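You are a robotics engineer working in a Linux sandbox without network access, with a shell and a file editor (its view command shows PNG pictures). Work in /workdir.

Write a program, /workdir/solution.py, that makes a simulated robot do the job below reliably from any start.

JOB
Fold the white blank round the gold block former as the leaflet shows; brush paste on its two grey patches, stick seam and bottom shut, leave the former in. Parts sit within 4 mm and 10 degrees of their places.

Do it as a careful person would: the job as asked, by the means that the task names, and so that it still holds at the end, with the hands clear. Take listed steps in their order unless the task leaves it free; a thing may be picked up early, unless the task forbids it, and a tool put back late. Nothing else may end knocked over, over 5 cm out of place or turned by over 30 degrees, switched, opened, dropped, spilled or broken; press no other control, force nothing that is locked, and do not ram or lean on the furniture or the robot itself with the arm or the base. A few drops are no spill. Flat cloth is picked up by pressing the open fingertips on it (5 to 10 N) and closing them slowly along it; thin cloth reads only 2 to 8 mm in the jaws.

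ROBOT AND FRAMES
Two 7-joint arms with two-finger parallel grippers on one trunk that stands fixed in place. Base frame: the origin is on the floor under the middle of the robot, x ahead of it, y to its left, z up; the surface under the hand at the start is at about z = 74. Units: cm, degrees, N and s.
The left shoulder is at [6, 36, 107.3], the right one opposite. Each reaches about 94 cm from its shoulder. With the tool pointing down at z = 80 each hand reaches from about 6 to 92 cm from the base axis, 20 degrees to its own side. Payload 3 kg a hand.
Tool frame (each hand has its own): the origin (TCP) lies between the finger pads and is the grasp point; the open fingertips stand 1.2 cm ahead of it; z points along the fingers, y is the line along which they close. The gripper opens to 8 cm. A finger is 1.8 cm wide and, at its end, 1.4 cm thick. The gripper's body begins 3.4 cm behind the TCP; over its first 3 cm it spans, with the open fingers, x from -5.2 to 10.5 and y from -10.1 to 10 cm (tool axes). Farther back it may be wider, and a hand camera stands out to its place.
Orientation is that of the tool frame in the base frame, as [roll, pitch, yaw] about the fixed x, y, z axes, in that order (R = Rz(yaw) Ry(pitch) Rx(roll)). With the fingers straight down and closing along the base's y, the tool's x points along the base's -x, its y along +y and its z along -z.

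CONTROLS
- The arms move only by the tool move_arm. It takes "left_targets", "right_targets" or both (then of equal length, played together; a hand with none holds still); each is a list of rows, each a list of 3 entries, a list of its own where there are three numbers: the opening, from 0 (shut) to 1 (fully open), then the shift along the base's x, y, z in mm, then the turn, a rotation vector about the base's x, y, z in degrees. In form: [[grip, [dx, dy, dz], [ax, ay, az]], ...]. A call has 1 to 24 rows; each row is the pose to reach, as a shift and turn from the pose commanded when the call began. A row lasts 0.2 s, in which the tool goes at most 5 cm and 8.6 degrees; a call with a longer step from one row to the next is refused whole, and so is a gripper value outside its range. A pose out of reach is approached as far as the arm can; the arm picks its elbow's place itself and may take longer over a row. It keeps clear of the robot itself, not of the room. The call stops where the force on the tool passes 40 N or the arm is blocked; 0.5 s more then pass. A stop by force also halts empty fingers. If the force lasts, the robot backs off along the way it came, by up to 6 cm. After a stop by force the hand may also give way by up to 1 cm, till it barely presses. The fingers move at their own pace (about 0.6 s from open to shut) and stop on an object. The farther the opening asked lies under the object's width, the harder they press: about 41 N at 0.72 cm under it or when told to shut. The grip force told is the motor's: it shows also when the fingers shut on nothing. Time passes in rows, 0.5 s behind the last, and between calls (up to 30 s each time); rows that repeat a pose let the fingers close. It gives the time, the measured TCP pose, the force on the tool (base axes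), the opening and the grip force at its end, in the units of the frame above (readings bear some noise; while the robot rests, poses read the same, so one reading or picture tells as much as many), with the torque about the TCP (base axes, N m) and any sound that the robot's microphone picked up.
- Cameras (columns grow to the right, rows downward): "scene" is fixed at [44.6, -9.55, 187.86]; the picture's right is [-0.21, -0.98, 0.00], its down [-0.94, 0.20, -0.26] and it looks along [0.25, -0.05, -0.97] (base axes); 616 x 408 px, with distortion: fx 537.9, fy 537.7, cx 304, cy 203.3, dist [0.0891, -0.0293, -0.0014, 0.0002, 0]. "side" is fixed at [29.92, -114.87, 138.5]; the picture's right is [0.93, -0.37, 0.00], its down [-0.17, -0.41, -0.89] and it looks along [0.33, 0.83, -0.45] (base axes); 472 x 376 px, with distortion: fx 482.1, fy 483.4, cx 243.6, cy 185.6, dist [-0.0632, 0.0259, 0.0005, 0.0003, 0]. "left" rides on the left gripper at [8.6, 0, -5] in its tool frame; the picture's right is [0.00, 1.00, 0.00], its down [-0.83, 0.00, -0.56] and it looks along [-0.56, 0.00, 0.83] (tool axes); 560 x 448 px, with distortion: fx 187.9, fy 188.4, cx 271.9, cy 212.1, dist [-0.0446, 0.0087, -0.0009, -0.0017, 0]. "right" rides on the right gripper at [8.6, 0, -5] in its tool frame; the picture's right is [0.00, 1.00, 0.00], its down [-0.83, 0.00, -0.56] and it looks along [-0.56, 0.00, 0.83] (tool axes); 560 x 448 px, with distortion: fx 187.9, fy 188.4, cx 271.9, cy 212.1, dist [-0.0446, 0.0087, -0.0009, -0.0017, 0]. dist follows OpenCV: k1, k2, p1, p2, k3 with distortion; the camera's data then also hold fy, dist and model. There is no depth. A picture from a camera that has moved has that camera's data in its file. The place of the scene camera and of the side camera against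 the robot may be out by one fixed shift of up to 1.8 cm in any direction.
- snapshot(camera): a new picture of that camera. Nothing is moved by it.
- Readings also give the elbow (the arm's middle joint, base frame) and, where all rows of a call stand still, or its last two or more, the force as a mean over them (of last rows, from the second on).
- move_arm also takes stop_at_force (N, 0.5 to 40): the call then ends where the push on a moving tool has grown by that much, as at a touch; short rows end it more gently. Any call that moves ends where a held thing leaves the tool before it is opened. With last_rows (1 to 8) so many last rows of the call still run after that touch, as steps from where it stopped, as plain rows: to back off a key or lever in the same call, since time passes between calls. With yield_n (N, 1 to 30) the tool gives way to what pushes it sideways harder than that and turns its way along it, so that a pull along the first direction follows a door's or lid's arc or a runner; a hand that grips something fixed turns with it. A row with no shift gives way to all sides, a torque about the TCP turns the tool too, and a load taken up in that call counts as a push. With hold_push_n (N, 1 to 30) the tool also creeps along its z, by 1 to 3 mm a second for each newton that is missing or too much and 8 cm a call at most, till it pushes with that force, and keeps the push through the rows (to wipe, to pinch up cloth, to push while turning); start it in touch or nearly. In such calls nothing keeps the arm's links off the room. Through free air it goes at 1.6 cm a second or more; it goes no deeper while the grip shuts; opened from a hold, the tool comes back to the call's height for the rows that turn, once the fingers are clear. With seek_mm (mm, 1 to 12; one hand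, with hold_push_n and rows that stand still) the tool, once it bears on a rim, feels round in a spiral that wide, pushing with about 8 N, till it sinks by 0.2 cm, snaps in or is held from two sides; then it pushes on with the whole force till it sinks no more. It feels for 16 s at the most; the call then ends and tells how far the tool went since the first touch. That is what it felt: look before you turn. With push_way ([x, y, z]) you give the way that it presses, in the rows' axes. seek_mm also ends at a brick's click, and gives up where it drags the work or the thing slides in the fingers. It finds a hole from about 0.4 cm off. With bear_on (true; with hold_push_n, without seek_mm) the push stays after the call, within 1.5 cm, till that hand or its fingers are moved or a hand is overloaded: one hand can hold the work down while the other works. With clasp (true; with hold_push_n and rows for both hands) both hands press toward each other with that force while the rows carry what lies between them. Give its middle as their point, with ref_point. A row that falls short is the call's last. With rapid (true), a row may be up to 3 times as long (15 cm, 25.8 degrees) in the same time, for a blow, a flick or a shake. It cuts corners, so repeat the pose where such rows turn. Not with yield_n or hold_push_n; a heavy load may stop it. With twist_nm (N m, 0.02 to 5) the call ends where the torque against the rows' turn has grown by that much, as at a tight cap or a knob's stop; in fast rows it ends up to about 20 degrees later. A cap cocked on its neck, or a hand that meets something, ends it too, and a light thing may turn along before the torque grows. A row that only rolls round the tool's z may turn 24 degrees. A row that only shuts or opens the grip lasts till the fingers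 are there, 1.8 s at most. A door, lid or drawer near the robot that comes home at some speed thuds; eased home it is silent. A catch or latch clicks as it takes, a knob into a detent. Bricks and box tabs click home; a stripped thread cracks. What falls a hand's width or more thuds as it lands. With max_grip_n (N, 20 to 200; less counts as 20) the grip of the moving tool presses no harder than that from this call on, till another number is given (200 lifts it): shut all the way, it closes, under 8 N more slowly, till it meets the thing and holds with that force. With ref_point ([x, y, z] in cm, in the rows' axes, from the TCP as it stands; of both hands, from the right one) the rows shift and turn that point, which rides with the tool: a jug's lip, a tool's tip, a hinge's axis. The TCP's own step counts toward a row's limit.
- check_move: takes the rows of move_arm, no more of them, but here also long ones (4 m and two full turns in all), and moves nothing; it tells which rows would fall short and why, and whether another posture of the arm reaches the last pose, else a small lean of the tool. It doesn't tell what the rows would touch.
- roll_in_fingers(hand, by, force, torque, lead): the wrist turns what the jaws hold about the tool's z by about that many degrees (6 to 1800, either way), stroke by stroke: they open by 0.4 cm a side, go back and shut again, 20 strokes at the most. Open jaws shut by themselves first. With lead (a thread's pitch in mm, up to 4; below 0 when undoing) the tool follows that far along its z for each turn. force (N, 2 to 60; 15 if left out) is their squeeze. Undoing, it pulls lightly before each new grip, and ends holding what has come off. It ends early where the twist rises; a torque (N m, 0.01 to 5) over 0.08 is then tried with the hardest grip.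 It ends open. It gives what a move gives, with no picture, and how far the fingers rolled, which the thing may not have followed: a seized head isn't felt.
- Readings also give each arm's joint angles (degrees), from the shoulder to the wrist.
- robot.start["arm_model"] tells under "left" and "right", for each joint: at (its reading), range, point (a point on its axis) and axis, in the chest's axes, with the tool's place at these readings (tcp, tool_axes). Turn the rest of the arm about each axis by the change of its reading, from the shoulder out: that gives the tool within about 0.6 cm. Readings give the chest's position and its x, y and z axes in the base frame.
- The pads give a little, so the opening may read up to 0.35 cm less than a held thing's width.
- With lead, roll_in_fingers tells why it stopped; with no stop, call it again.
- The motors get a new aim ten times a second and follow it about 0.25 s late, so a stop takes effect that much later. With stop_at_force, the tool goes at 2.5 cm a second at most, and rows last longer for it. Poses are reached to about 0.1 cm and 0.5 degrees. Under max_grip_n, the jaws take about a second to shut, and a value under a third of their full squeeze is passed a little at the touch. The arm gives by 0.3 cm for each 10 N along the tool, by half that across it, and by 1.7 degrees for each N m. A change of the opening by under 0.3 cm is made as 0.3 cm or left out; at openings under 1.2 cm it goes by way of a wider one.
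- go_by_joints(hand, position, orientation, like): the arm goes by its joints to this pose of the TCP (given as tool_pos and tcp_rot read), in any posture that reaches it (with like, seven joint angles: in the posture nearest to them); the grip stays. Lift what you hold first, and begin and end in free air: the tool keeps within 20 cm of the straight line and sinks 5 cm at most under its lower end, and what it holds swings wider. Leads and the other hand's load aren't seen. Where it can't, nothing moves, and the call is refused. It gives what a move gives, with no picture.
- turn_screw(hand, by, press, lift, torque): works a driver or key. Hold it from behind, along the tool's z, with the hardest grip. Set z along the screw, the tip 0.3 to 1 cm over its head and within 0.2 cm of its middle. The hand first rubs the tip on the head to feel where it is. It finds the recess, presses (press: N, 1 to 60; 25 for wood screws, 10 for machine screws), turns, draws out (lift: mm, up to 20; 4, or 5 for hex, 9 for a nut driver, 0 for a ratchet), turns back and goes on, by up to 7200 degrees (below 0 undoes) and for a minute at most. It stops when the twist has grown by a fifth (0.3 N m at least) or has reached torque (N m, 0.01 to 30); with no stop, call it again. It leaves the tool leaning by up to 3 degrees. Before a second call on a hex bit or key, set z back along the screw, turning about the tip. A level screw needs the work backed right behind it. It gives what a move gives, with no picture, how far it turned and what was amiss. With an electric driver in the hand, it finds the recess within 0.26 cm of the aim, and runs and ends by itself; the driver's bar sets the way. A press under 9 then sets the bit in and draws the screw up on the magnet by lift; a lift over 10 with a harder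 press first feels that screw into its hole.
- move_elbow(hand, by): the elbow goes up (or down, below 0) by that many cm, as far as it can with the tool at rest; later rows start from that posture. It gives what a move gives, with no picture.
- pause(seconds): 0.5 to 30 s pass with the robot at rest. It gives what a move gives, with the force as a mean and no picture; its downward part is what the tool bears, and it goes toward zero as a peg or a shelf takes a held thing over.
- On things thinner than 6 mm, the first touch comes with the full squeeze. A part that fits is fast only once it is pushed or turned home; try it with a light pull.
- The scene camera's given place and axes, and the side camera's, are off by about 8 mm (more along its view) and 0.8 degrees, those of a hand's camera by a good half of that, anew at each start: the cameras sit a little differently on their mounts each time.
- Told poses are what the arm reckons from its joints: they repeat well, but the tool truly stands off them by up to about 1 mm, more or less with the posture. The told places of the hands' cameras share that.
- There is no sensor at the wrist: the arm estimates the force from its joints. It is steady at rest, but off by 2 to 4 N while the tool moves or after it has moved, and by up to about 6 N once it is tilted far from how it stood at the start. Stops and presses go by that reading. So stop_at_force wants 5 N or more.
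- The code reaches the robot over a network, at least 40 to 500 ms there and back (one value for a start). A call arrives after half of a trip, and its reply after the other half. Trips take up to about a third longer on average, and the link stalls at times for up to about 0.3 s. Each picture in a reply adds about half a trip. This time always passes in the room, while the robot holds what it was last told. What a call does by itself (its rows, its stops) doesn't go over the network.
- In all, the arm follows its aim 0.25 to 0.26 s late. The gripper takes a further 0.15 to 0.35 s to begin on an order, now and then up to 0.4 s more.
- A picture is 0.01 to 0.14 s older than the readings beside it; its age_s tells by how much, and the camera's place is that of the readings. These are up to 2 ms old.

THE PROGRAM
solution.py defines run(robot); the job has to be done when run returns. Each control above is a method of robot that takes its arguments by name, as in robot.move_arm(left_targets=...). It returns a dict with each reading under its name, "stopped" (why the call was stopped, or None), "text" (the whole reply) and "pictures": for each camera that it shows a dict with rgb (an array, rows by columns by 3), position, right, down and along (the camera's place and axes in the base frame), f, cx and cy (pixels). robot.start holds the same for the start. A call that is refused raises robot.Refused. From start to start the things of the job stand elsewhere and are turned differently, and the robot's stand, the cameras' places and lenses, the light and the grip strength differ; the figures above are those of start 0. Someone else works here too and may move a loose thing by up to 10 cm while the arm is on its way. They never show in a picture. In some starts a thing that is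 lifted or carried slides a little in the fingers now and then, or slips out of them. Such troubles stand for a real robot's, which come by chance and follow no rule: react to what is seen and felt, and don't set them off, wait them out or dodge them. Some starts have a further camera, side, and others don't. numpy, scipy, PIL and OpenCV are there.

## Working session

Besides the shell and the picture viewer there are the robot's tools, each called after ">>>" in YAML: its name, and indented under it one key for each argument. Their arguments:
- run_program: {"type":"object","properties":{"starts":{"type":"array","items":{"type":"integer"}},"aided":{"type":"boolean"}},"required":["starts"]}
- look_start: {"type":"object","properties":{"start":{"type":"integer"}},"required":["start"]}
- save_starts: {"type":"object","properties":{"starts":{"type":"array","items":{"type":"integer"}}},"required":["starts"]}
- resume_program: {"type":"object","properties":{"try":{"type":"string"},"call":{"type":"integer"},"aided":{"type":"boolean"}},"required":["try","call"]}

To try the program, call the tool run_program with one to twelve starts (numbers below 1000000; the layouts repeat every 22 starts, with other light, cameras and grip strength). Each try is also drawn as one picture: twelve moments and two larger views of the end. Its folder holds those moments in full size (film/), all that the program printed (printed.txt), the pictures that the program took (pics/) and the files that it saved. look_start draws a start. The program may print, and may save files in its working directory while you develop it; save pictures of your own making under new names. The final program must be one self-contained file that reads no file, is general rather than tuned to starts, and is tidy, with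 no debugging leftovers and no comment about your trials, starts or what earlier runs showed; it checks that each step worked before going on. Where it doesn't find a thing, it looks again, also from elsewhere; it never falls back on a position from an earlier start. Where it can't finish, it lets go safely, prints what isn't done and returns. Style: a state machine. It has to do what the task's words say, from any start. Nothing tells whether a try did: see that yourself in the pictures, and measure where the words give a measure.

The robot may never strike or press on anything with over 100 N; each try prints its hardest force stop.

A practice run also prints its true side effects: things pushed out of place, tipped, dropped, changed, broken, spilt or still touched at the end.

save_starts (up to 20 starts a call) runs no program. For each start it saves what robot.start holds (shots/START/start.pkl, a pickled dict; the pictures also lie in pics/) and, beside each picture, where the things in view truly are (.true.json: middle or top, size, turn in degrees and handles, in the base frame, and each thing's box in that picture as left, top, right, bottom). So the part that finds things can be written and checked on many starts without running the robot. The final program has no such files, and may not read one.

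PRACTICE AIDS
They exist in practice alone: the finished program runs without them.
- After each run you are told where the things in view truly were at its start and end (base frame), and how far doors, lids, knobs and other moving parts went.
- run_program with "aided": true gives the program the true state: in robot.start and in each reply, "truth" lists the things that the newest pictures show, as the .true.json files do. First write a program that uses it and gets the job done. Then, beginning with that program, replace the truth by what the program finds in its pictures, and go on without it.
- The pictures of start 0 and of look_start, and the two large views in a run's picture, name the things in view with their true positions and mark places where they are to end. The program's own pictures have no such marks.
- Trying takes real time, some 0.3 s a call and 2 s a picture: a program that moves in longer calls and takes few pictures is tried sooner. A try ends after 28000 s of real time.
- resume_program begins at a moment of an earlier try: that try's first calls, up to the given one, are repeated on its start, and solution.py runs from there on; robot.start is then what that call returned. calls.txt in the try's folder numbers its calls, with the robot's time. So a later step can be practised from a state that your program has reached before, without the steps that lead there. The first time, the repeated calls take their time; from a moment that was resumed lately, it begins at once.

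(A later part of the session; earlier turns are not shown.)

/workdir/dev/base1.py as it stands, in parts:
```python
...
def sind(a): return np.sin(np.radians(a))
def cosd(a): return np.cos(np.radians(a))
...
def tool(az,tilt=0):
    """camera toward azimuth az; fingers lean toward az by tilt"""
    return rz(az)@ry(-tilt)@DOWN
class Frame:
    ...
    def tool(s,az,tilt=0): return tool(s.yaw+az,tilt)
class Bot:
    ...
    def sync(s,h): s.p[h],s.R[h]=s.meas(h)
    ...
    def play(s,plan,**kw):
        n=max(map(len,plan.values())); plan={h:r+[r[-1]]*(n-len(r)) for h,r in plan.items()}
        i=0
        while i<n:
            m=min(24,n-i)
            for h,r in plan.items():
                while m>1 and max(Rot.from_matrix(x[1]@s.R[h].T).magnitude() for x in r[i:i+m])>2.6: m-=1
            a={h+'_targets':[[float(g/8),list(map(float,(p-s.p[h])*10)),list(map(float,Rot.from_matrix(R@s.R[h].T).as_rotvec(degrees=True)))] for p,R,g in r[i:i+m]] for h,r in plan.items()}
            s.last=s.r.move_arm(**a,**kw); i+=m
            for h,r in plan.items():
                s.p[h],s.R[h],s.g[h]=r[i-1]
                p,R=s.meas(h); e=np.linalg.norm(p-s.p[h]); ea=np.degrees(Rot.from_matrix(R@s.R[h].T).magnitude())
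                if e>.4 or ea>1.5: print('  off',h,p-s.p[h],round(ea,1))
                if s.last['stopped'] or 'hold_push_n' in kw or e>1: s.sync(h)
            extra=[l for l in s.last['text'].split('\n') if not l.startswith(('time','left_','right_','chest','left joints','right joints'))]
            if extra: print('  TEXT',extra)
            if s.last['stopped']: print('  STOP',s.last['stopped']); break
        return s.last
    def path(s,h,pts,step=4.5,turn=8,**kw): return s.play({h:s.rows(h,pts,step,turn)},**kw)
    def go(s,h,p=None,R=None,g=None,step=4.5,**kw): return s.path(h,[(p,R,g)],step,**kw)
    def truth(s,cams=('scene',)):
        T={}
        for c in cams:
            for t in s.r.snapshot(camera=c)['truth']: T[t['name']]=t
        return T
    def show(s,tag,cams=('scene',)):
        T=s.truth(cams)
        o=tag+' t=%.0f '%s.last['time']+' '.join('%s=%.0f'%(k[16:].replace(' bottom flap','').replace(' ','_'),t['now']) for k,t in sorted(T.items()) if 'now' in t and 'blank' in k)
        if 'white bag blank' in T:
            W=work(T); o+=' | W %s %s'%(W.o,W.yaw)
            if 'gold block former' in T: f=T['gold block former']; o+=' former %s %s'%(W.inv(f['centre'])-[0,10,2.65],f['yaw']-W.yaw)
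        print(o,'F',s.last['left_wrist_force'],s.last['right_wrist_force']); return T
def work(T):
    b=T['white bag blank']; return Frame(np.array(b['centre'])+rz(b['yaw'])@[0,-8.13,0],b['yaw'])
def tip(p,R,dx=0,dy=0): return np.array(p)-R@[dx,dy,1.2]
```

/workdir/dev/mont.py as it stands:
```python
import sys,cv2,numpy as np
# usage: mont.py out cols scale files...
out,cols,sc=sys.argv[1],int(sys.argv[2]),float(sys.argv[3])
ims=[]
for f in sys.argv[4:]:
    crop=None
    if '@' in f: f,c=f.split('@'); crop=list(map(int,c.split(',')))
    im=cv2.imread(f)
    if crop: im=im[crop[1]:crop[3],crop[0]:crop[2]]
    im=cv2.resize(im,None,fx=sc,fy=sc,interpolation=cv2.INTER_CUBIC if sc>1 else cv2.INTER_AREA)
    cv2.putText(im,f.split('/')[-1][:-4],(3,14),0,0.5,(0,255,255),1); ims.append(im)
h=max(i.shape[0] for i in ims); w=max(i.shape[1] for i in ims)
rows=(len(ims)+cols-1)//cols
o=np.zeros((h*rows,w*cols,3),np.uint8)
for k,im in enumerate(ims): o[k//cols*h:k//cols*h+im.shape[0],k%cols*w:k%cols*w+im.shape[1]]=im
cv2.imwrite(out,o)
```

>>> run_program:
  starts: [11]
  aided: true

```text
start 11: the program ran to its end; ended at 61 s after 39 calls; force stops 0; side effects: gum brush is still touched; picture: runs/005_start11/film.png
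truly, at the start (base frame, cm): white bag blank middle [74.3, -5.7, 74.0], turned -79.0 degrees; gold block former middle [65.6, 22.0, 76.6], turned 167.0 degrees; paste pot brush middle [63.9, -36.9, 80.8], turned -103.0 degrees; white bag blank inner bottom flap middle [67.9, -22.7, 76.0], turned to 21.5 degrees (shut 90.0, open 0.0); press board middle [65.8, 49.2, 74.8], turned -90.0 degrees; white bag blank right tuck middle [66.8, -15.1, 74.8], turned to 24.0 degrees (shut 90.0, open 0.0); blue banded bundle middle [79.5, 41.2, 75.1], turned -90.0 degrees; paste pot middle [63.9, -36.9, 77.1], turned -103.0 degrees; white bag blank outer bottom flap middle [64.7, -7.6, 74.9], turned to 25.5 degrees (shut 90.0, open 0.0); white bag blank seam flap middle [72.6, 5.7, 75.9], turned to 22.0 degrees (shut 90.0, open 0.0); white bag blank left tuck middle [63.8, -0.1, 75.2], turned to 24.0 degrees (shut 90.0, open 0.0); red banded bundle middle [79.5, 49.2, 75.1], turned -90.0 degrees; white bag blank left side middle [73.0, 1.8, 74.6], turned to 11.0 degrees (shut 90.0, open 0.0); wing nut middle [89.6, 38.9, 76.0], turned 0.0 degrees; white bag blank front middle [77.4, -20.9, 75.4], turned to 8.0 degrees (shut 90.0, open 0.0); white bag blank right side middle [76.0, -13.4, 74.2], turned to 3.5 degrees (shut 90.0, open 0.0)
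truly, at the end (base frame, cm): white bag blank middle [60.9, 1.8, 74.0], turned -84.0 degrees; gold block former middle [63.2, 2.1, 76.7], turned 96.0 degrees; paste pot brush middle [68.9, -16.5, 86.3], turned -102.0 degrees; white bag blank left side middle [60.3, 9.5, 74.3], turned to 5.7 degrees (shut 90.0, open 0.0); white bag blank seam flap middle [60.2, 13.5, 75.2], turned to 22.0 degrees (shut 90.0, open 0.0); white bag blank outer bottom flap middle [51.1, 0.9, 74.8], turned to 25.5 degrees (shut 90.0, open 0.0); white bag blank left tuck middle [51.0, 8.6, 74.9], turned to 24.0 degrees (shut 90.0, open 0.0); white bag blank right side middle [61.8, -6.0, 74.0], turned to 0.0 degrees (shut 90.0, open 0.0); white bag blank front middle [62.5, -13.7, 74.1], turned to 0.1 degrees (shut 90.0, open 0.0); white bag blank right tuck middle [52.5, -6.8, 74.7], turned to 24.0 degrees (shut 90.0, open 0.0); white bag blank inner bottom flap middle [52.8, -14.7, 74.7], turned to 21.5 degrees (shut 90.0, open 0.0); paste pot middle [63.9, -36.9, 77.1], turned -103.0 degrees; leaflet middle [97.8, -7.5, 87.3], turned -98.0 degrees; blue banded bundle middle [79.5, 41.2, 75.1], turned -90.0 degrees
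truly, parts that move: white bag blank inner bottom flap turns from 90 (shut) to 0 (open) degrees: 21.5 at the start, 21.5 to 21.5 on the way, 21.5 at the end; white bag blank right tuck turns from 90 (shut) to 0 (open) degrees: 24 at the start, 24 to 24 on the way, 24 at the end; white bag blank outer bottom flap turns from 90 (shut) to 0 (open) degrees: 25.5 at the start, 25.5 to 25.5 on the way, 25.5 at the end; white bag blank seam flap turns from 90 (shut) to 0 (open) degrees: 22 at the start, 22 to 22 on the way, 22 at the end; white bag blank left tuck turns from 90 (shut) to 0 (open) degrees: 24 at the start, 24 to 24 on the way, 24 at the end; white bag blank left side turns from 90 (shut) to 0 (open) degrees: 11 at the start, -0 to 11 on the way, 5.7 at the end; white bag blank front turns from 90 (shut) to 0 (open) degrees: 8 at the start, -0 to 8.5 on the way, 0.1 at the end; white bag blank right side turns from 90 (shut) to 0 (open) degrees: 3.5 at the start, 0 to 3.5 on the way, 0 at the end
op_z': [74.1, 79.4]}, 'paste pot brush': {'name': 'paste pot brush', 'centre': [68.9, -16.5, 86.3], 'size': [4.4, 4.4, 11.2], 'yaw': -102.0, 'tilt': 0, 'foot_top_z': [80.7, 91.9]}, 'white bag blank left side': {'name': 'white bag blank left side', 'centre': [60.3, 9.5, 74.3], 'moves': 'turns', 'axis': [1.0, 0.1, 0.0], 'pivot': [60.5, 6.8, 74.0], 'now': 5.7, 'shut_open': [90.0, 0.0]}, 'white bag blank seam flap': {'name': 'white bag blank seam flap', 'centre': [60.2, 13.5, 75.2], 'handles': [[58.0, 13.8, 75.5]], 'moves': 'turns', 'axis': [1.0, 0.1, 0.0], 'pivot': [60.1, 12.2, 74.6], 'now': 22.0, 'shut_open': [90.0, 0.0]}, 'white bag blank outer bottom flap': {'name': 'white bag blank outer bottom flap', 'centre': [51.1, 0.9, 74.8], 'handles': [[49.7, 1.5, 75.5]], 'moves':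 'turns', 'axis': [-0.1, 1.0, 0.0], 'pivot': [52.8, 1.0, 74.0], 'now': 25.5, 'shut_open': [90.0, 0.0]}, 'white bag blank left tuck': {'name': 'white bag blank left tuck', 'centre': [51.0, 8.6, 74.9], 'handles': [[49.9, 8.8, 75.4]], 'moves': 'turns', 'axis': [-0.1, 0.99, 0.1], 'pivot': [52.3, 8.7, 74.3], 'now': 24.0, 'shut_open': [90.0, 0.0]}, 'white bag blank right side': {'name': 'white bag blank right side', 'centre': [61.8, -6.0, 74.0], 'moves': 'turns', 'axis': [-1.0, -0.1, 0.0], 'pivot': [61.5, -3.2, 74.0], 'now': 0.0, 'shut_open': [90.0, 0.0]}, 'white bag blank front': {'name': 'white bag blank front', 'centre': [62.5, -13.7, 74.1], 'moves': 'turns', 'axis': [-1.0, -0.1, 0.0], 'pivot': [62.1, -8.8, 74.0], 'now': 0.1, 'shut_open': [90.0, 0.0]}, 'white bag blank right tuck': {'name': 'white bag blank right tuck', 'centre': [52.5, -6.8, 74.7], 'handles': [[51.4, -6.5, 75.1]], 'moves': 'turns', 'axis': [-0.1, 1.0, 0.0], 'pivot': [53.8, -6.7, 74.0], 'now': 24.0, 'shut_open': [90.0, 0.0]}, 'white bag blank inner bottom flap': {'name': 'white bag blank inner bottom flap', 'centre': [52.8, -14.7, 74.7], 'handles': [[51.4, -14.0, 75.2]], 'moves': 'turns', 'axis': [-0.1, 1.0, 0.0], 'pivot': [54.4, -14.5, 74.1], 'now': 21.5, 'shut_open': [90.0, 0.0]}, 'paste pot': {'name': 'paste pot', 'centre': [63.9, -36.9, 77.1], 'size': [5.8, 5.8, 6.2], 'yaw': -103.0, 'tilt': 0, 'foot_top_z': [74.0, 80.2]}, 'leaflet': {'name': 'leaflet', 'centre': [97.8, -7.5, 87.3], 'size': [42.0, 19.3, 26.5], 'yaw': -98.0, 'tilt': 0, 'foot_top_z': [74.0, 100.5]}, 'blue banded bundle': {'name': 'blue banded bundle', 'centre': [79.5, 41.2, 75.1], 'size': [5.0, 9.5, 2.2], 'yaw': -90.0, 'tilt': 0, 'foot_top_z': [74.0, 76.2]}}
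```

```bash
cd /workdir; R=$(ls -d runs/*|tail -1); cut -c1-330 $R/printed.txt; P=$R/pics; python3 dev/mont.py pics/a.png 4 0.85 $(ls $P/*.png | grep -v 000_ | tail -n 12)
```

```text
[15.8, 25.0, -2.7, 113.4, 2.1, 41.8, 89.0]
  off right [0.06 0.03 0.8 ] 0.1
  TEXT ["stopped in row 1 (right hand): the force on the tool changed by as much as was asked; the commanded pose now lies on the row's line, as far along as the tool got"]
  STOP stopped in row 1 (right hand): the force on the tool changed by as much as was asked; the commanded pose now lies on the row's line, as far along as the tool got
[74.23, -5.69, 75.3] [-1.6, -0.3, 0.8]
[58.18, 4.02, 75.31] [2.3, -3.2, 10.8]
  off right [-0.33 -0.01 -0.59] 0.2
dragged t=25 front=8 inner=22 left_side=6 left_tuck=24 outer=26 right_side=4 right_tuck=24 seam_flap=22 | W [52.81  0.95 74.  ] -84.0 former [-34.16  -9.24   7.45] 174.0 F [0.3, -0.2, -2.8] [1.0, -1.0, -1.2]
  off right [-0.23  0.06 -0.62] 0.2
placed t=40 front=8 inner=22 left_side=6 left_tuck=24 outer=26 right_side=4 right_tuck=24 seam_flap=22 | W [52.81  0.95 74.  ] -84.0 former [-0.06  0.45  0.05] 180.0 F [1.7, -0.9, 0.8] [0.0, -1.6, -0.1]
  off right [-0.19  0.   -0.49] 0.3
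  off right [-0.26 -0.02 -0.51] 0.3
  off right [-0.27 -0.02 -0.51] 0.3
1.73 24.9
  off right [-0.27 -0.02 -0.56] 0.3
brush t=48 front=8 inner=22 left_side=6 left_tuck=24 outer=26 right_side=4 right_tuck=24 seam_flap=22 | W [52.81  0.95 74.  ] -84.0 former [-0.06  0.45  0.05] 180.0 F [2.1, -0.9, 0.9] [-1.1, -0.7, -1.0]
{'name': 'paste pot brush', 'centre': [64.0, -36.8, 88.8], 'size': [4.4, 4.4, 11.2], 'yaw': -103.0, 'tilt': 0, 'foot_top_z': [83.2, 94.4]} {'name': 'paste pot', 'centre': [63.9, -36.9, 77.1], 'size': [5.8, 5.8, 6.2], 'yaw': -103.0, 'tilt': 0, 'foot_top_z': [74.0, 80.2]}
  off right [-0.27 -0.03 -0.58] 0.3
brush t=50 front=8 inner=22 left_side=6 left_tuck=24 outer=26 right_side=4 right_tuck=24 seam_flap=22 | W [52.81  0.95 74.  ] -84.0 former [-0.06  0.45  0.05] 180.0 F [2.0, -0.6, 0.9] [-2.5, -1.8, -0.2]
{'name': 'paste pot brush', 'centre': [57.5, -17.7, 84.8], 'size': [4.4, 4.4, 11.2], 'yaw': -103.0, 'tilt': 0, 'foot_top_z': [79.2, 90.4]}
  off right [-0.22 -0.02  1.38] 0.3
  TEXT ["stopped in row 2 (right hand): the force on the tool changed by as much as was asked; the commanded pose now lies on the row's line, as far along as the tool got"]
  STOP stopped in row 2 (right hand): the force on the tool changed by as much as was asked; the commanded pose now lies on the row's line, as far along as the tool got
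[19.09  2.38  8.38] [-2.9, -0.2, -0.2]
touch t=53 front=-0 inner=22 left_side=6 left_tuck=24 outer=26 right_side=0 right_tuck=24 seam_flap=22 | W [52.81  0.95 74.  ] -84.0 former [-0.06  0.45  0.05] 180.0 F [1.4, -0.6, 1.0] [-2.9, -0.2, -0.2]
{'name': 'paste pot brush', 'centre': [57.5, -17.7, 79.7], 'size': [4.4, 4.4, 11.2], 'yaw': -102.0, 'tilt': 0, 'foot_top_z': [74.1, 85.3]}
[19.1  14.38  8.41] [-3.0, -2.0, -0.8]
stroke t=58 front=0 inner=22 left_side=6 left_tuck=24 outer=26 right_side=0 right_tuck=24 seam_flap=22 | W [52.81  0.95 74.  ] -84.0 former [-0.06  0.45  0.05] 180.0 F [1.4, -0.6, 0.8] [-3.0, -2.0, -0.8]
{'name': 'paste pot brush', 'centre': [69.4, -16.4, 79.7], 'size': [4.4, 4.4, 11.2], 'yaw': -102.0, 'tilt': 0, 'foot_top_z': [74.1, 85.3]}
up t=61 front=0 inner=22 left_side=6 left_tuck=24 outer=26 right_side=0 right_tuck=24 seam_flap=22 | W [52.81  0.95 74.  ] -84.0 former [-0.06  0.45  0.05] 180.0 F [1.4, -0.6, 0.8] [-1.8, -1.2, -0.5]
{'white bag blank': {'name': 'white bag blank', 'centre': [60.9, 1.8, 74.0], 'size': [10.0, 16.3, 0.1], 'yaw': -84.0, 'tilt': 0, 'foot_top_z': [74.0, 74.1]}, 'gold block former': {'name': 'gold block former', 'centre': [63.2, 2.1, 76.7], 'size': [9.8, 20.0, 5.3], 'yaw': 96.0, 'tilt': 0, 'foot_top_z': [74.1, 79.4]}, 'paste pot br
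```

View /workdir/pics/a.png

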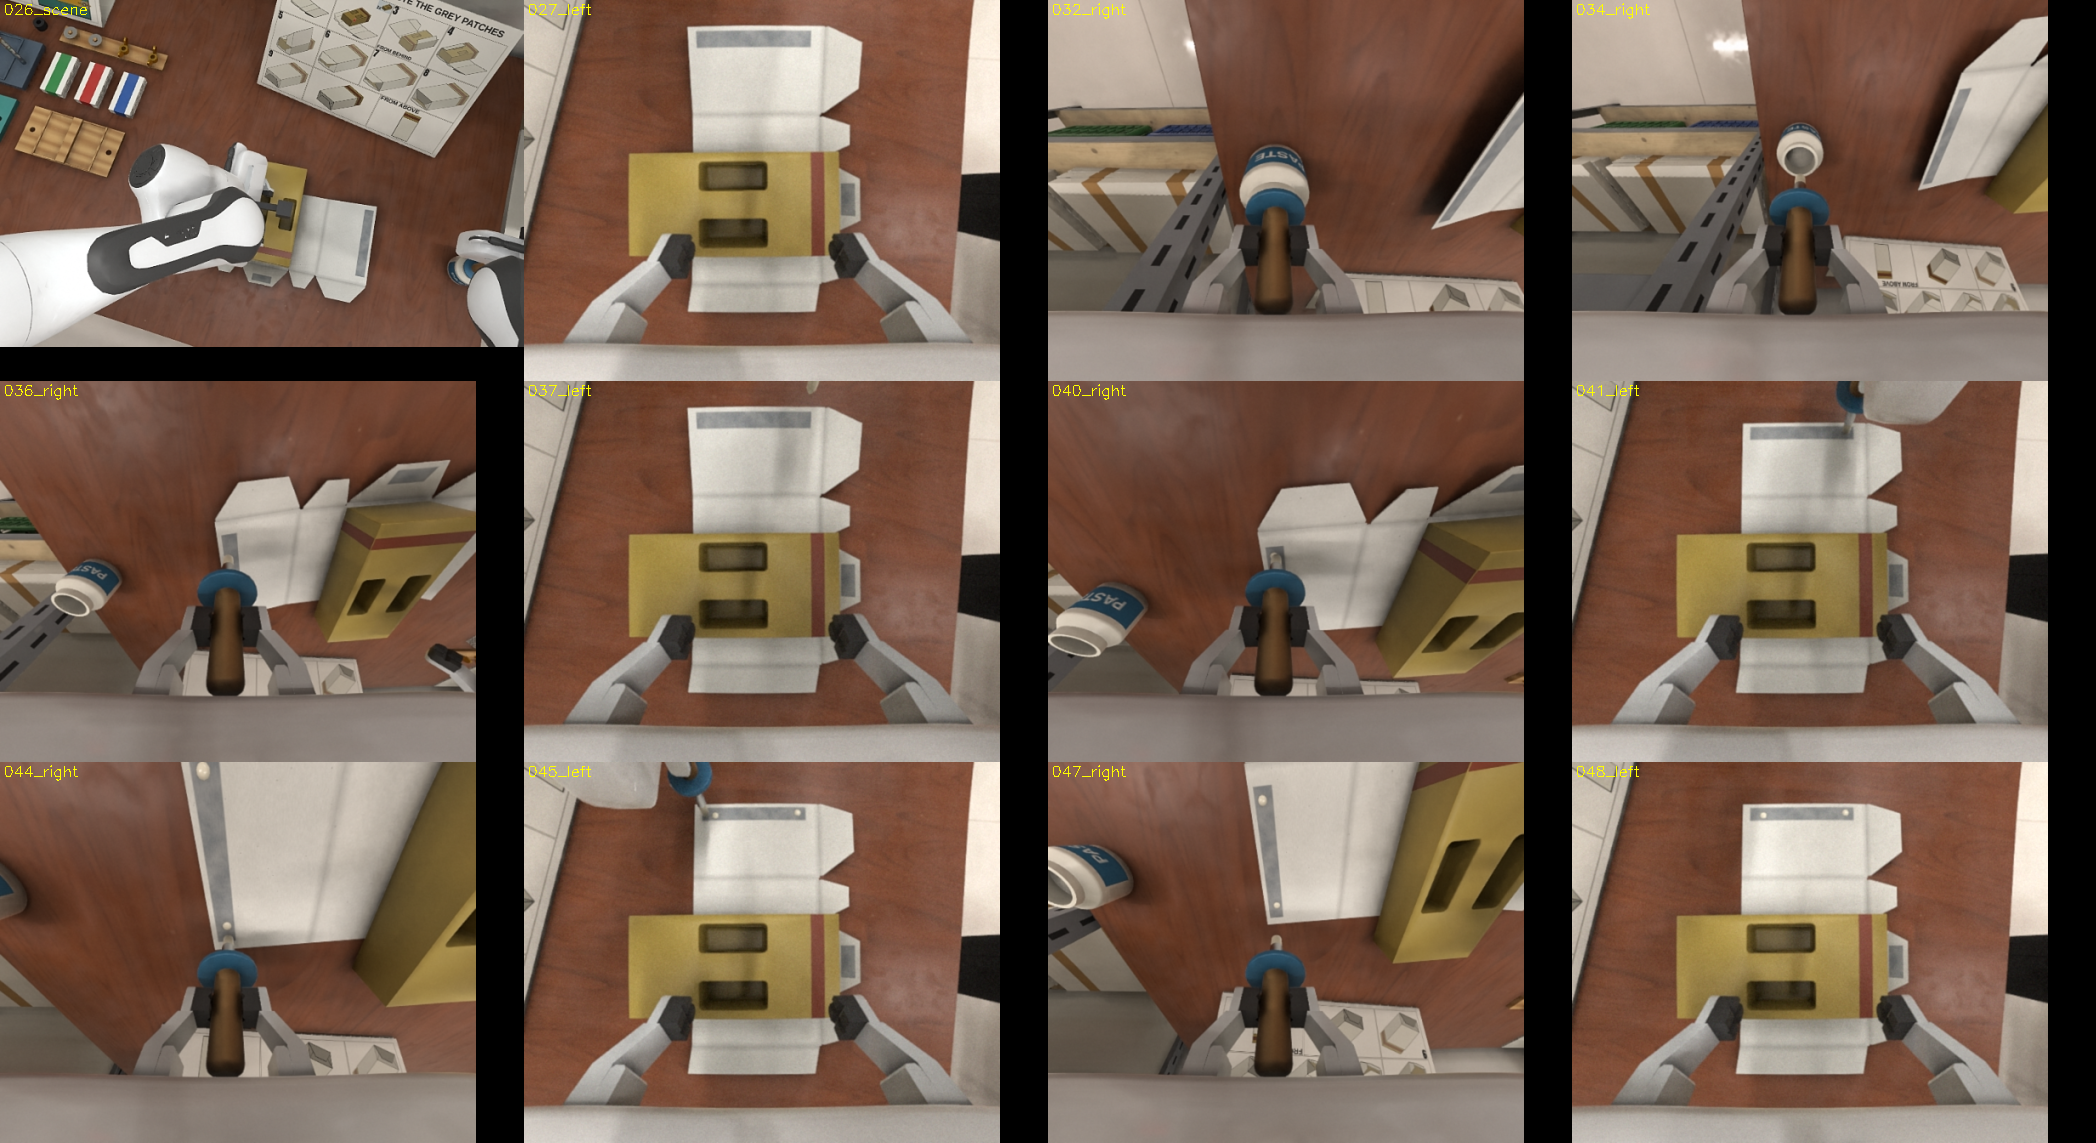

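```bash
cd /workdir; python3 - <<'EOF'
s=open('dev/base1.py').read()
s=s.replace("if e>.4 or ea>1.5: print('  off',h,p-s.p[h],round(ea,1))","if e>.8 or ea>1.5: print('  off',h,p-s.p[h],round(ea,1))")
s=s.replace("            if extra: print('  TEXT',extra)\n","            if extra and not s.last['stopped']: print('  TEXT',extra)\n")
s=s.replace("print('  STOP',s.last['stopped'])","print('  STOP',s.last['stopped'][:70])")
s=s.replace("'%s=%.0f'","'%s=%.1f'")
s=s.replace("    def truth(s,","    def free(s,h,p=None,R=None,g=None,step=4.5):\n        s.go(h,p,R,g,step); s.sync(h)\n    def truth(s,")
s=s.replace("print(o,'F',s.last['left_wrist_force'],s.last['right_wrist_force']); return T","print(o.replace('_side','').replace('_tuck','T').replace('_flap',''),'F',s.last['left_wrist_force'],s.last['right_wrist_force']); return T")
open('dev/base1.py','w').write(s)
EOF
cat dev/base1.py > solution.py; cat >> solution.py <<'EOF'
def run(robot):
    b=Bot(robot); T={t['name']:t for t in robot.start['truth']}
    W=work(T); f=T['gold block former']; F=Frame(f['centre'],f['yaw']); pot=np.array([63.9,-36.9,74])
    b.go('left',F(0,0,12),F.tool(90),3.6)
    b.go('left',F(0,0,2.0),step=2,stop_at_force=8)
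    b.go('left',g=0); b.path('left',[(None,)]*3)
    b.go('left',F(0,0,9),step=2); b.go('left',[50,35,86],tool(0))
    def drag(W,d,a,force,step,turn):
        c=W(0,8,0); G=Frame(c+[d[0],d[1],0],W.yaw+a)
        b.go('right',W(0,8,6),W.tool(0),8)
        b.go('right',W(0,8,1.5),step=2)
        b.path('right',[(None,)]*4,hold_push_n=force); z=b.p['right'][2]-74; f0=b.last['right_wrist_force']
        b.path('right',[(G(0,0,z),G.tool(0))],step=step,turn=turn,hold_push_n=force); f1=b.last['right_wrist_force']
        b.free('right',G(0,0,7)); W2=work(b.truth(('right',)))
        print('drag',d,a,force,step,turn,'got',W2(0,8,0)-c,W2.yaw-W.yaw,z,f0,f1); return W2
    W=drag(W,(-10,0),0,8,1.5,5)
    W=drag(W,(-5,8),0,15,1.5,5)
    W=drag(W,(0,-10),0,15,.5,5)
    W=drag(W,(0,10),0,5,1.5,5)
    W=drag(W,(0,0),40,15,1.5,5)
    W=drag(W,(0,0),-40,8,1.5,2)
    c=W(0,8,0); W=drag(W,(58-c[0],4-c[1]),-90-W.yaw,15,1.5,5)
    b.free('right',pot+[0,0,20],tool(180),4)
    b.go('left',W(0,10.45,12),W.tool(90))
    b.go('left',W(0,10.45,5.5),step=2)
    b.go('left',W(0,10.45,4.7),step=.3); b.go('left',g=3.6); b.go('left',W(0,10.4,14),step=2)
    b.go('left',W(-2,8,12),W.tool(0,35),8)
    b.show('placed',('scene','left'))
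    b.go('right',pot+[0,0,10.0],step=2); b.go('right',g=0); b.path('right',[(None,)]*3)
    b.go('right',pot+[0,0,18.0],step=1)
    b.go('right',W(19.0,2.6,13))
    b.go('right',W(19.0,2.6,8.8+1.75),step=.5)
    T=b.show('touch',('right',)); print(T.get('paste pot brush')['foot_top_z'])
    b.go('right',W(19.0,14.6,8.8+1.75),step=.6)
    b.go('right',W(19.0,14.6,15),step=1)
    T=b.show('up',('left',))
    b.go('right',W(-1.2,-3.2,16),step=3)
    b.go('right',W(-1.2,-3.2,8.8+1.8),step=2)
    b.go('right',W(-1.2,-2.9,8.8+0.8),step=.3)
    T=b.show('touch',('right','left'))
    b.go('right',W(1.2,-2.9,8.8+0.8),step=.3)
    b.go('right',W(1.2,-3.2,16),step=1)
    b.go('right',pot+[0,0,18.0])
    T=b.show('up',('left',))
EOF
```

```text
(no output)
```

>>> run_program:
  starts: [11]
  aided: true

```text
start 11: the program crashed; ended at 79 s after 53 calls; force stops 3, the hardest at 40 N; side effects: block former is still touched; picture: runs/006_start11/film.png
truly, at the start (base frame, cm): white bag blank middle [74.3, -5.7, 74.0], turned -79.0 degrees; gold block former middle [65.6, 22.0, 76.6], turned 167.0 degrees; paste pot brush middle [63.9, -36.9, 80.8], turned -103.0 degrees; white bag blank inner bottom flap middle [67.9, -22.7, 76.0], turned to 21.5 degrees (shut 90.0, open 0.0); press board middle [65.8, 49.2, 74.8], turned -90.0 degrees; white bag blank right tuck middle [66.8, -15.1, 74.8], turned to 24.0 degrees (shut 90.0, open 0.0); blue banded bundle middle [79.5, 41.2, 75.1], turned -90.0 degrees; paste pot middle [63.9, -36.9, 77.1], turned -103.0 degrees; white bag blank outer bottom flap middle [64.7, -7.6, 74.9], turned to 25.5 degrees (shut 90.0, open 0.0); white bag blank seam flap middle [72.6, 5.7, 75.9], turned to 22.0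 degrees (shut 90.0, open 0.0); white bag blank left tuck middle [63.8, -0.1, 75.2], turned to 24.0 degrees (shut 90.0, open 0.0); red banded bundle middle [79.5, 49.2, 75.1], turned -90.0 degrees; white bag blank left side middle [73.0, 1.8, 74.6], turned to 11.0 degrees (shut 90.0, open 0.0); wing nut middle [89.6, 38.9, 76.0], turned 0.0 degrees; white bag blank front middle [77.4, -20.9, 75.4], turned to 8.0 degrees (shut 90.0, open 0.0); white bag blank right side middle [76.0, -13.4, 74.2], turned to 3.5 degrees (shut 90.0, open 0.0)
truly, at the end (base frame, cm): white bag blank middle [60.9, -1.0, 74.0], turned -79.0 degrees; gold block former middle [52.4, 32.4, 84.0], turned -105.0 degrees; paste pot brush middle [63.9, -36.9, 80.8], turned -103.0 degrees; paste pot middle [63.9, -36.9, 77.1], turned -103.0 degrees; press board middle [65.8, 49.2, 74.8], turned -90.0 degrees; white bag blank seam flap middle [59.2, 10.4, 75.9], turned to 22.0 degrees (shut 90.0, open 0.0); white bag blank inner bottom flap middle [54.5, -17.9, 76.2], turned to 21.5 degrees (shut 90.0, open 0.0); white bag blank front middle [64.0, -16.1, 75.5], turned to 9.1 degrees (shut 90.0, open 0.0); white bag blank left side middle [59.6, 6.6, 74.6], turned to 11.4 degrees (shut 90.0, open 0.0); white bag blank left tuck middle [50.4, 4.6, 75.2], turned to 24.0 degrees (shut 90.0, open 0.0); blue banded bundle middle [79.5, 41.2, 75.1], turned -90.0 degrees; medium former middle [89.2, -57.5, 94.9], turned -90.0 degrees; red banded bundle middle [79.5, 49.2, 75.1], turned -90.0 degrees; white bag blank right tuck middle [53.4, -10.3, 74.8], turned to 24.0 degrees (shut 90.0, open 0.0); white bag blank right side middle [62.6, -8.6, 74.2], turned to 3.8 degrees (shut 90.0, open 0.0);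 white bag blank outer bottom flap middle [51.3, -2.9, 74.9], turned to 25.5 degrees (shut 90.0, open 0.0)
truly, parts that move: white bag blank inner bottom flap turns from 90 (shut) to 0 (open) degrees: 21.5 at the start, 21.5 to 21.5 on the way, 21.5 at the end; white bag blank right tuck turns from 90 (shut) to 0 (open) degrees: 24 at the start, 24 to 24 on the way, 24 at the end; white bag blank outer bottom flap turns from 90 (shut) to 0 (open) degrees: 25.5 at the start, 25.5 to 25.5 on the way, 25.5 at the end; white bag blank seam flap turns from 90 (shut) to 0 (open) degrees: 22 at the start, 22 to 22 on the way, 22 at the end; white bag blank left tuck turns from 90 (shut) to 0 (open) degrees: 24 at the start, 24 to 24 on the way, 24 at the end; white bag blank left side turns from 90 (shut) to 0 (open) degrees: 11 at the start, 11 to 11.7 on the way, 11.4 at the end; white bag blank front turns from 90 (shut) to 0 (open) degrees: 8 at the start, 8 to 9.1 on the way, 9.1 at the end; white bag blank right side turns from 90 (shut) to 0 (open) degrees: 3.5 at the start, 3.5 to 3.9 on the way, 3.8 at the end
051 [-4.3, -4.3, 8.0] [-0.9, -4.2, 9.0]
  TEXT ['stops so far: 2, the hardest at 40 N']
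  TEXT ['stops so far: 2, the hardest at 40 N']
  TEXT ['stops so far: 2, the hardest at 40 N']
  off right [ 2.69 -4.91  0.01] 8.6
  STOP stopped in row 5 (right hand): the force on the tool passed its limit 
  TEXT ['stops so far: 3, the hardest at 40 N']
drag (np.float64(-4.37442964258242), np.float64(8.433646475863329)) -15.0 15 1.5 5 got [-1.6   3.41  0.  ] -4.0 1.269999999999996 [-5.9, -4.3, 14.4] [-1.2, -0.8, 0.0]
  TEXT ['stops so far: 3, the hardest at 40 N']
  off left [-10.96  33.63   0.01] 25.4
  TEXT ['left hand out of reach, approached as far as the arm can: row 1 (row 1: joint 7 at its end (1 is at the shoulder); short by 4.3 cm and 3.0 degrees)', 'stops so far: 3, the hardest at 40 N']
  off left [-10.83  33.28   6.43] 0.6
  TEXT ['left hand out of reach, approached as far as the arm can: row 1 (row 1: joint 7 at its end (1 is at the shoulder); short by 1.6 cm and 0.0 degrees)', 'stops so far: 3, the hardest at 40 N']
  off left [-2.09  6.38  1.43] 0.6
  TEXT ['left hand out of reach, approached as far as the arm can: row 3 (row 3: joint 2, 7 at its end (1 is at the shoulder); short by 0.5 cm and 1.0 degrees)', 'stops so far: 3, the hardest at 40 N']
Traceback (most recent call last):
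  File "solution.py", line 98, in run
    b.go('left',W(0,10.45,4.7),step=.3); b.go('left',g=3.6); b.go('left',W(0,10.4,14),step=2)
    ~~~~^^^^^^^^^^^^^^^^^^^^^^^^^^^^^^^
  File "solution.py", line 55, in go
    def go(s,h,p=None,R=None,g=None,step=4.5,**kw): return s.path(h,[(p,R,g)],step,**kw)
                                                           ~~~~~~^^^^^^^^^^^^^^^^^^^^^^^
  File "solution.py", line 54, in path
    def path(s,h,pts,step=4.5,turn=8,**kw): return s.play({h:s.rows(h,pts,step,turn)},**kw)
                                                   ~~~~~~^^^^^^^^^^^^^^^^^^^^^^^^^^^^^^^^^^
  File "solution.py", line 44, in play
    s.last=s.r.move_arm(**a,**kw); i+=m
           ~~~~~~~~~~~~^^^^^^^^^^
Refused: row 1 steps farther than a row can; nothing moved
```

```bash
cd /workdir; R=$(ls -d runs/*|tail -1); head -12 $R/printed.txt | cut -c1-200; P=$R/pics; python3 dev/mont.py pics/a.png 3 1.2 $(ls $P/*.png | grep -v 000_ | tail -n 5 | sed 's/$/@60,0,500,340/')
```

```text
  off left [ 2.17 -1.86 -0.04] 14.5
  TEXT ['left hand out of reach, approached as far as the arm can: row 12 (row 12: joint 7 at its end (1 is at the shoulder); short by 1.3 cm and 7.0 degrees)']
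drag (-10, 0) 0 8 1.5 5 got [-8.4   0.39  0.  ] 4.0 1.2800000000000011 [-0.1, -3.8, 7.3] [4.3, -3.2, 8.7]
  off right [-0.37  0.17 -0.77] 0.2
drag (-5, 8) 0 15 1.5 5 got [-4.   7.3  0. ] 1.0 1.2600000000000051 [-4.0, -3.6, 14.8] [0.3, -7.0, 15.6]
  off right [-0.23 -0.44 -0.91] 0.2
drag (0, -10) 0 15 0.5 5 got [ 0.2 -9.5  0. ] 0.0 1.2600000000000051 [-4.5, -3.8, 14.8] [-2.8, 7.0, 16.9]
  off right [ 0.02 -5.28  0.01] 0.1
  STOP stopped in row 5 (right hand): the force on the tool passed its limit 
  TEXT ['stops so far: 1, the hardest at 40 N']
drag (0, 10) 0 5 1.5 5 got [0. 3. 0.] 0.0 1.2900000000000063 [-2.7, -1.7, 6.2] [-2.4, -3.1, -0.4]
  TEXT ['stops so far: 1, the hardest at 40 N']
```

View /workdir/pics/a.png

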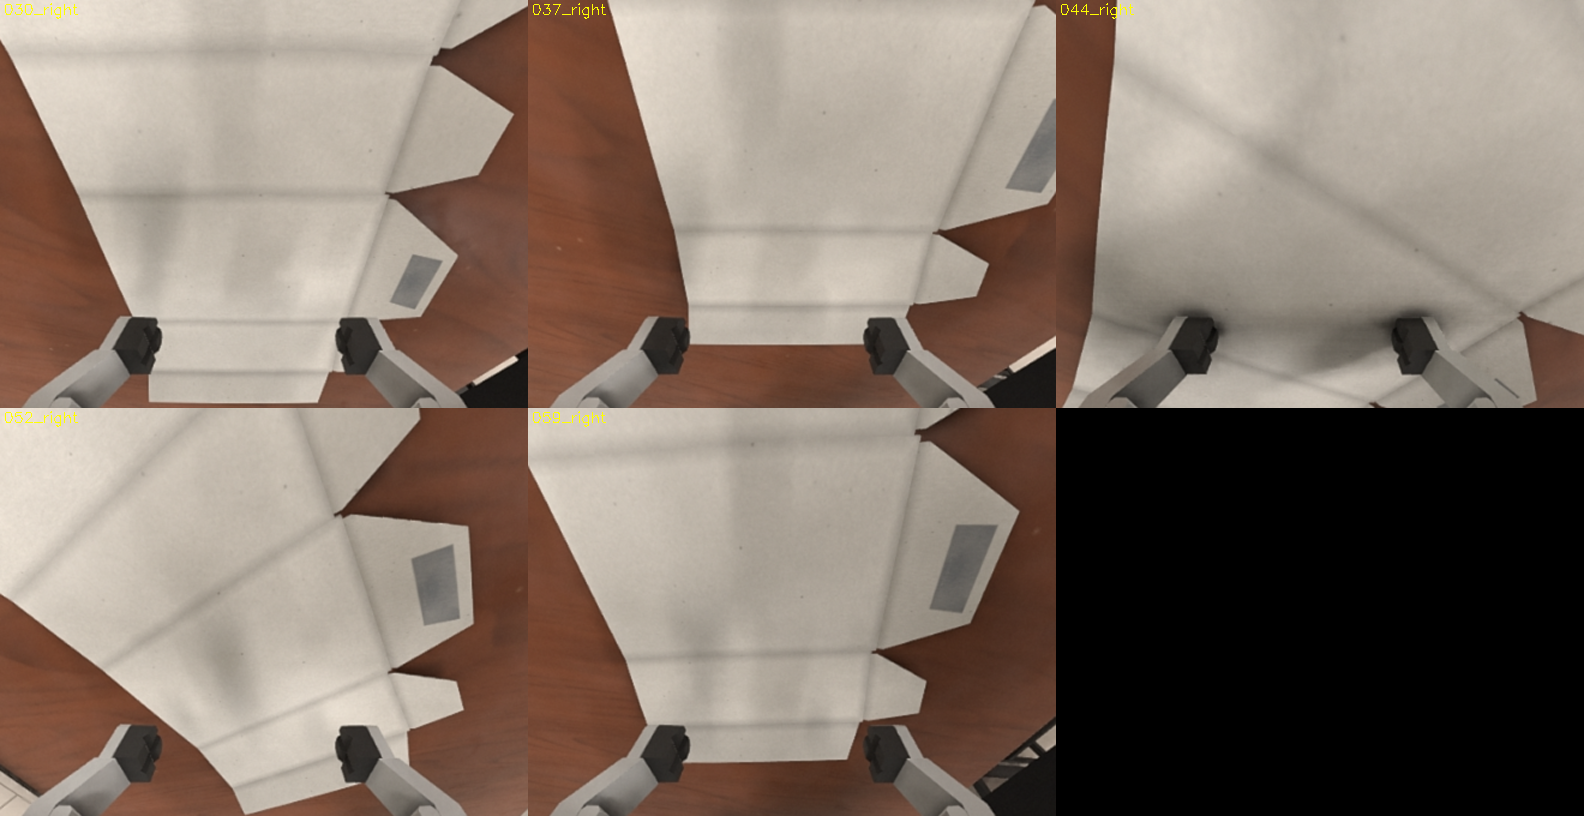

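```bash
cd /workdir; R=$(ls -d runs/*|tail -1); grep -v "stops so far" $R/printed.txt | sed -n 8,22p | cut -c1-200; sed -n 25,50p $R/calls.txt | tr '\n' ';'
```

```text
  off right [ 0.02 -5.28  0.01] 0.1
  STOP stopped in row 5 (right hand): the force on the tool passed its limit 
drag (0, 10) 0 5 1.5 5 got [0. 3. 0.] 0.0 1.2900000000000063 [-2.7, -1.7, 6.2] [-2.4, -3.1, -0.4]
  off right [ 0.08  0.15 -5.71] 0.1
  STOP stopped in row 2 (right hand): the force on the tool passed its limit 
drag (0, 0) 40 15 1.5 5 got [ 0.31 -0.22  0.  ] 8.0 1.269999999999996 [-6.9, -5.9, 14.0] [-1.2, -0.1, 17.2]
drag (0, 0) -40 8 1.5 2 got [0.09 0.32 0.  ] -9.0 1.2600000000000051 [-4.3, -4.3, 8.0] [-0.9, -4.2, 9.0]
  off right [ 2.69 -4.91  0.01] 8.6
  STOP stopped in row 5 (right hand): the force on the tool passed its limit 
drag (np.float64(-4.37442964258242), np.float64(8.433646475863329)) -15.0 15 1.5 5 got [-1.6   3.41  0.  ] -4.0 1.269999999999996 [-5.9, -4.3, 14.4] [-1.2, -0.8, 0.0]
  off left [-10.96  33.63   0.01] 25.4
  off left [-10.83  33.28   6.43] 0.6
  off left [-2.09  6.38  1.43] 0.6
Traceback (most recent call last):
25 41.7 s move_arm;26 43.0 s move_arm;27 44.4 s move_arm;28 46.0 s move_arm;29 47.1 s move_arm;30 47.2 s snapshot;31 48.4 s move_arm;32 49.6 s move_arm;33 51.1 s move_arm;34 53.5 s move_arm;35 54.4 s move_arm;36 54.5 s snapshot;37 56.1 s move_arm;38 57.3 s move_arm;39 58.8 s move_arm;40 63.6 s move_arm;41 64.7 s move_arm;42 64.8 s snapshot;43 66.4 s move_arm;44 67.6 s move_arm;45 69.1 s move_arm;46 70.6 s move_arm;47 71.8 s move_arm;48 72.0 s snapshot;49 75.3 s move_arm;50 76.3 s move_arm;
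```

```bash
cd /workdir; python3 - <<'EOF'
s=open('dev/base1.py').read()
s=s.replace("'left joints','right joints'","'left joints','right joints','stops so far'")
open('dev/base1.py','w').write(s)
EOF
cat dev/base1.py > solution.py; cat >> solution.py <<'EOF'
def run(robot):
    b=Bot(robot); T={t['name']:t for t in robot.start['truth']}
    W=work(T)
    b.go('left',[50,35,100])
    def drag(W,at,az,g,d,a,force,step,turn,hold=True):
        c=W(*at,0); G=Frame(c+[d[0],d[1],0],W.yaw+a)
        b.go('right',W(*at,6),W.tool(az),g)
        b.go('right',W(*at,1.6),step=2)
        if hold:
            b.path('right',[(None,)]*4,hold_push_n=force); z=b.p['right'][2]-74; f0=b.last['right_wrist_force']
            b.path('right',[(G(0,0,z),G.tool(az))],step=step,turn=turn,hold_push_n=force); f1=b.last['right_wrist_force']
        else:
            z=1.29-force*.03
            b.go('right',W(*at,z),step=.2);f0=b.last['right_wrist_force']
            b.path('right',[(G(0,0,z),G.tool(az))],step=step,turn=turn); f1=b.last['right_wrist_force']
        b.free('right',b.p['right']+[0,0,7]); W2=work(b.truth(('right',)))
        print('drag',at,d,a,force,step,turn,hold,'got',W2(*at,0)-c,W2.yaw-W.yaw,round(z,2),f0,f1); return W2
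    W=drag(W,(0,8),0,8,(-15,-8),0,5,1.5,5,False)
    W=drag(W,(0,8),0,8,(0,10),0,5,1.5,5,False)
    W=drag(W,(0,8),0,8,(0,-10),0,3,1.5,5,False)
    W=drag(W,(0,1.5),-90,7,(0,0),-30,5,1.5,5,False)
    W=drag(W,(0,1.5),-90,7,(0,0),30,5,1.5,5,True)
    W=drag(W,(0,15),-90,7,(0,0),-30,5,1.5,5,False)
    W=drag(W,(0,15),-90,7,(0,0),30,8,1.5,2,False)
    W=drag(W,(0,15),-90,7,(-8,0),0,5,1.5,2,False)
EOF
```

```text
(no output)
```

>>> run_program:
  starts: [11]
  aided: true

```text
start 11: the program ran to its end; ended at 64 s after 49 calls; force stops 0; side effects: none; picture: runs/007_start11/film.png
truly, at the start (base frame, cm): white bag blank middle [74.3, -5.7, 74.0], turned -79.0 degrees; gold block former middle [65.6, 22.0, 76.6], turned 167.0 degrees; paste pot brush middle [63.9, -36.9, 80.8], turned -103.0 degrees; white bag blank inner bottom flap middle [67.9, -22.7, 76.0], turned to 21.5 degrees (shut 90.0, open 0.0); press board middle [65.8, 49.2, 74.8], turned -90.0 degrees; white bag blank right tuck middle [66.8, -15.1, 74.8], turned to 24.0 degrees (shut 90.0, open 0.0); blue banded bundle middle [79.5, 41.2, 75.1], turned -90.0 degrees; paste pot middle [63.9, -36.9, 77.1], turned -103.0 degrees; white bag blank outer bottom flap middle [64.7, -7.6, 74.9], turned to 25.5 degrees (shut 90.0, open 0.0); white bag blank seam flap middle [72.6, 5.7, 75.9], turned to 22.0 degrees (shut 90.0, open 0.0); white bag blank left tuck middle [63.8, -0.1, 75.2], turned to 24.0 degrees (shut 90.0, open 0.0); red banded bundle middle [79.5, 49.2, 75.1], turned -90.0 degrees; white bag blank left side middle [73.0, 1.8, 74.6], turned to 11.0 degrees (shut 90.0, open 0.0); wing nut middle [89.6, 38.9, 76.0], turned 0.0 degrees; white bag blank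 front middle [77.4, -20.9, 75.4], turned to 8.0 degrees (shut 90.0, open 0.0); white bag blank right side middle [76.0, -13.4, 74.2], turned to 3.5 degrees (shut 90.0, open 0.0)
truly, at the end (base frame, cm): white bag blank middle [57.4, -12.2, 74.0], turned -60.0 degrees; gold block former middle [65.6, 22.0, 76.6], turned 167.0 degrees; white bag blank left side middle [53.7, -5.4, 74.3], turned to 6.0 degrees (shut 90.0, open 0.0); white bag blank right side middle [61.4, -18.9, 74.2], turned to 3.6 degrees (shut 90.0, open 0.0); white bag blank seam flap middle [52.0, -1.8, 75.3], turned to 22.0 degrees (shut 90.0, open 0.0); white bag blank outer bottom flap middle [48.8, -17.2, 74.3], turned to 9.1 degrees (shut 90.0, open 0.0); white bag blank left tuck middle [45.6, -10.2, 74.9], turned to 24.0 degrees (shut 90.0, open 0.0); white bag blank right tuck middle [53.3, -23.5, 74.8], turned to 24.0 degrees (shut 90.0, open 0.0); white bag blank front middle [65.2, -25.6, 75.5], turned to 8.8 degrees (shut 90.0, open 0.0); white bag blank inner bottom flap middle [56.7, -30.3, 76.1], turned to 21.5 degrees (shut 90.0, open 0.0); paste pot brush middle [63.9, -36.9, 80.8], turned -103.0 degrees; paste pot middle [63.9, -36.9, 77.1], turned -103.0 degrees; press board middle [65.8, 49.2, 74.8], turned -90.0 degrees; leaflet middle [97.8, -7.5, 87.3], turned -98.0 degrees; blue banded bundle middle [79.5, 41.2, 75.1], turned -90.0 degrees; red banded bundle middle [79.5, 49.2, 75.1], turned -90.0 degrees
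truly, parts that move: white bag blank inner bottom flap turns from 90 (shut) to 0 (open) degrees: 21.5 at the start, 21.5 to 21.5 on the way, 21.5 at the end; white bag blank right tuck turns from 90 (shut) to 0 (open) degrees: 24 at the start, 24 to 24 on the way, 24 at the end; white bag blank outer bottom flap turns from 90 (shut) to 0 (open) degrees: 25.5 at the start, 0.1 to 25.5 on the way, 9.1 at the end; white bag blank seam flap turns from 90 (shut) to 0 (open) degrees: 22 at the start, 22 to 22 on the way, 22 at the end; white bag blank left tuck turns from 90 (shut) to 0 (open) degrees: 24 at the start, 24 to 24 on the way, 24 at the end; white bag blank left side turns from 90 (shut) to 0 (open) degrees: 11 at the start, 0.1 to 11.9 on the way, 6 at the end; white bag blank front turns from 90 (shut) to 0 (open) degrees: 8 at the start, 8 to 9.2 on the way, 8.8 at the end; white bag blank right side turns from 90 (shut) to 0 (open) degrees: 3.5 at the start, 0.9 to 4 on the way, 3.6 at the end
drag (0, 8) (-15, -8) 0 5 1.5 5 False got [-11.8   -6.11   0.  ] 4.0 1.14 [-1.9, -1.8, 3.1] [-0.7, 0.9, 3.3]
drag (0, 8) (0, 10) 0 5 1.5 5 False got [0.  6.3 0. ] 0.0 1.14 [-3.8, -2.0, 5.8] [-1.1, -4.0, 6.9]
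drag (0, 8) (0, -10) 0 3 1.5 5 False got [ 0.2 -5.3  0. ] 2.0 1.2 [-0.7, -2.3, 1.1] [0.3, 0.6, 3.4]
drag (0, 1.5) (0, 0) -30 5 1.5 5 False got [-0.08 -0.01  0.  ] -20.0 1.14 [-1.1, -0.7, 2.5] [-1.5, -2.0, 4.2]
drag (0, 1.5) (0, 0) 30 5 1.5 5 True got [0.02 0.   0.  ] 21.0 1.33 [-2.3, -4.4, 6.0] [-1.0, -3.4, 5.9]
drag (0, 15) (0, 0) -30 5 1.5 5 False got [-0.07  0.04  0.  ] -15.0 1.14 [-0.9, -2.0, 3.7] [1.1, -1.7, 0.6]
drag (0, 15) (0, 0) 30 8 1.5 2 False got [ 0.09 -0.02  0.  ] 27.0 1.05 [-3.0, -3.1, 0.9] [0.3, -1.9, 5.3]
drag (0, 15) (-8, 0) 0 5 1.5 2 False got [-5.8 -0.2  0. ] 0.0 1.14 [-1.3, -0.6, 3.9] [0.7, -0.6, 3.0]
```

```bash
cd /workdir; cat dev/base1.py > solution.py; cat >> solution.py <<'EOF'
def run(robot):
    b=Bot(robot); T={t['name']:t for t in robot.start['truth']}
    W=work(T); f=T['gold block former']; F=Frame(f['centre'],f['yaw'])
    b.go('right',[50,-35,100])
    b.go('left',F(0,0,12),F.tool(-90),3.6)
    b.go('left',F(0,0,2.0),step=2)
    b.go('left',g=0); b.path('left',[(None,)]*3)
    b.go('left',F(0,0,12),step=2)
    b.go('left',W(0,10.45,14),W.tool(-90))
    b.go('left',W(0,10.45,5.5),step=2)
    b.go('left',W(0,10.45,4.7),step=.3); b.go('left',g=3.6); b.go('left',W(0,10.4,14),step=2)
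    b.go('left',W(-16,8,10),W.tool(0,45),0)
    R=W.tool(0,45)
    U=lambda x,z:(tip(W(x,8,z),R,.9),)
    b.path('left',[U(-15,1.6),U(-12.2,1.6)],step=1.5)
    arc=lambda a0:[U(-5-7.36*cosd(a),7.36*sind(a)) for a in np.arange(a0,97,6.)]
    b.path('left',arc(15),step=1); b.show('up',('left',))
    b.path('left',[U(-2.6,7.4),U(-2,6.85)],step=.5); W=work(b.show('flat',('left',)))
    b.path('left',[U(-2.6,8.4),U(-7,9),U(-12,7)],step=1); b.show('released',('left',))
    b.path('left',[U(-11,5)]+arc(45)+[U(-2.6,7.4),U(-2,6.85)],step=1); b.show('flat2',('left',))
    robot.pause(seconds=10)
    b.path('left',[U(-2.6,8.4),U(-7,9),U(-12,7)],step=1); b.show('released after 10 s',('left',))
    b.path('left',[U(-11,5)]+arc(45)+[U(-2.6,7.4),U(-2.8,6.85),U(-2.8,6.4)],step=1); b.show('pressed',('left',))
    robot.pause(seconds=3)
    b.path('left',[U(-2.6,8.4),U(-7,9),U(-12,7)],step=1); b.show('released after press',('left',))
    robot.pause(seconds=20); W=work(b.show('later',('left',)))
    b.go('left',W(-20,8,16))
    R=W.tool(-90)
    b.go('right',W(0,-8,12),R,0)
    V=lambda y,z:(tip(W(0,y,z),R,-.9),)
    b.path('right',[V(-5,.4),V(-3.9,.4)],step=2)
    b.path('right',[V(-4.2*cosd(a)-.05,4.2*sind(a)-1.4) for a in range(30,81,5)]+[V(-.1,2.8)],step=1); b.show('outer',('right','left'))
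    b.path('right',[V(-5,2.8)],step=1); b.show('outer released',('right','left'))
EOF
```

```text
(no output)
```

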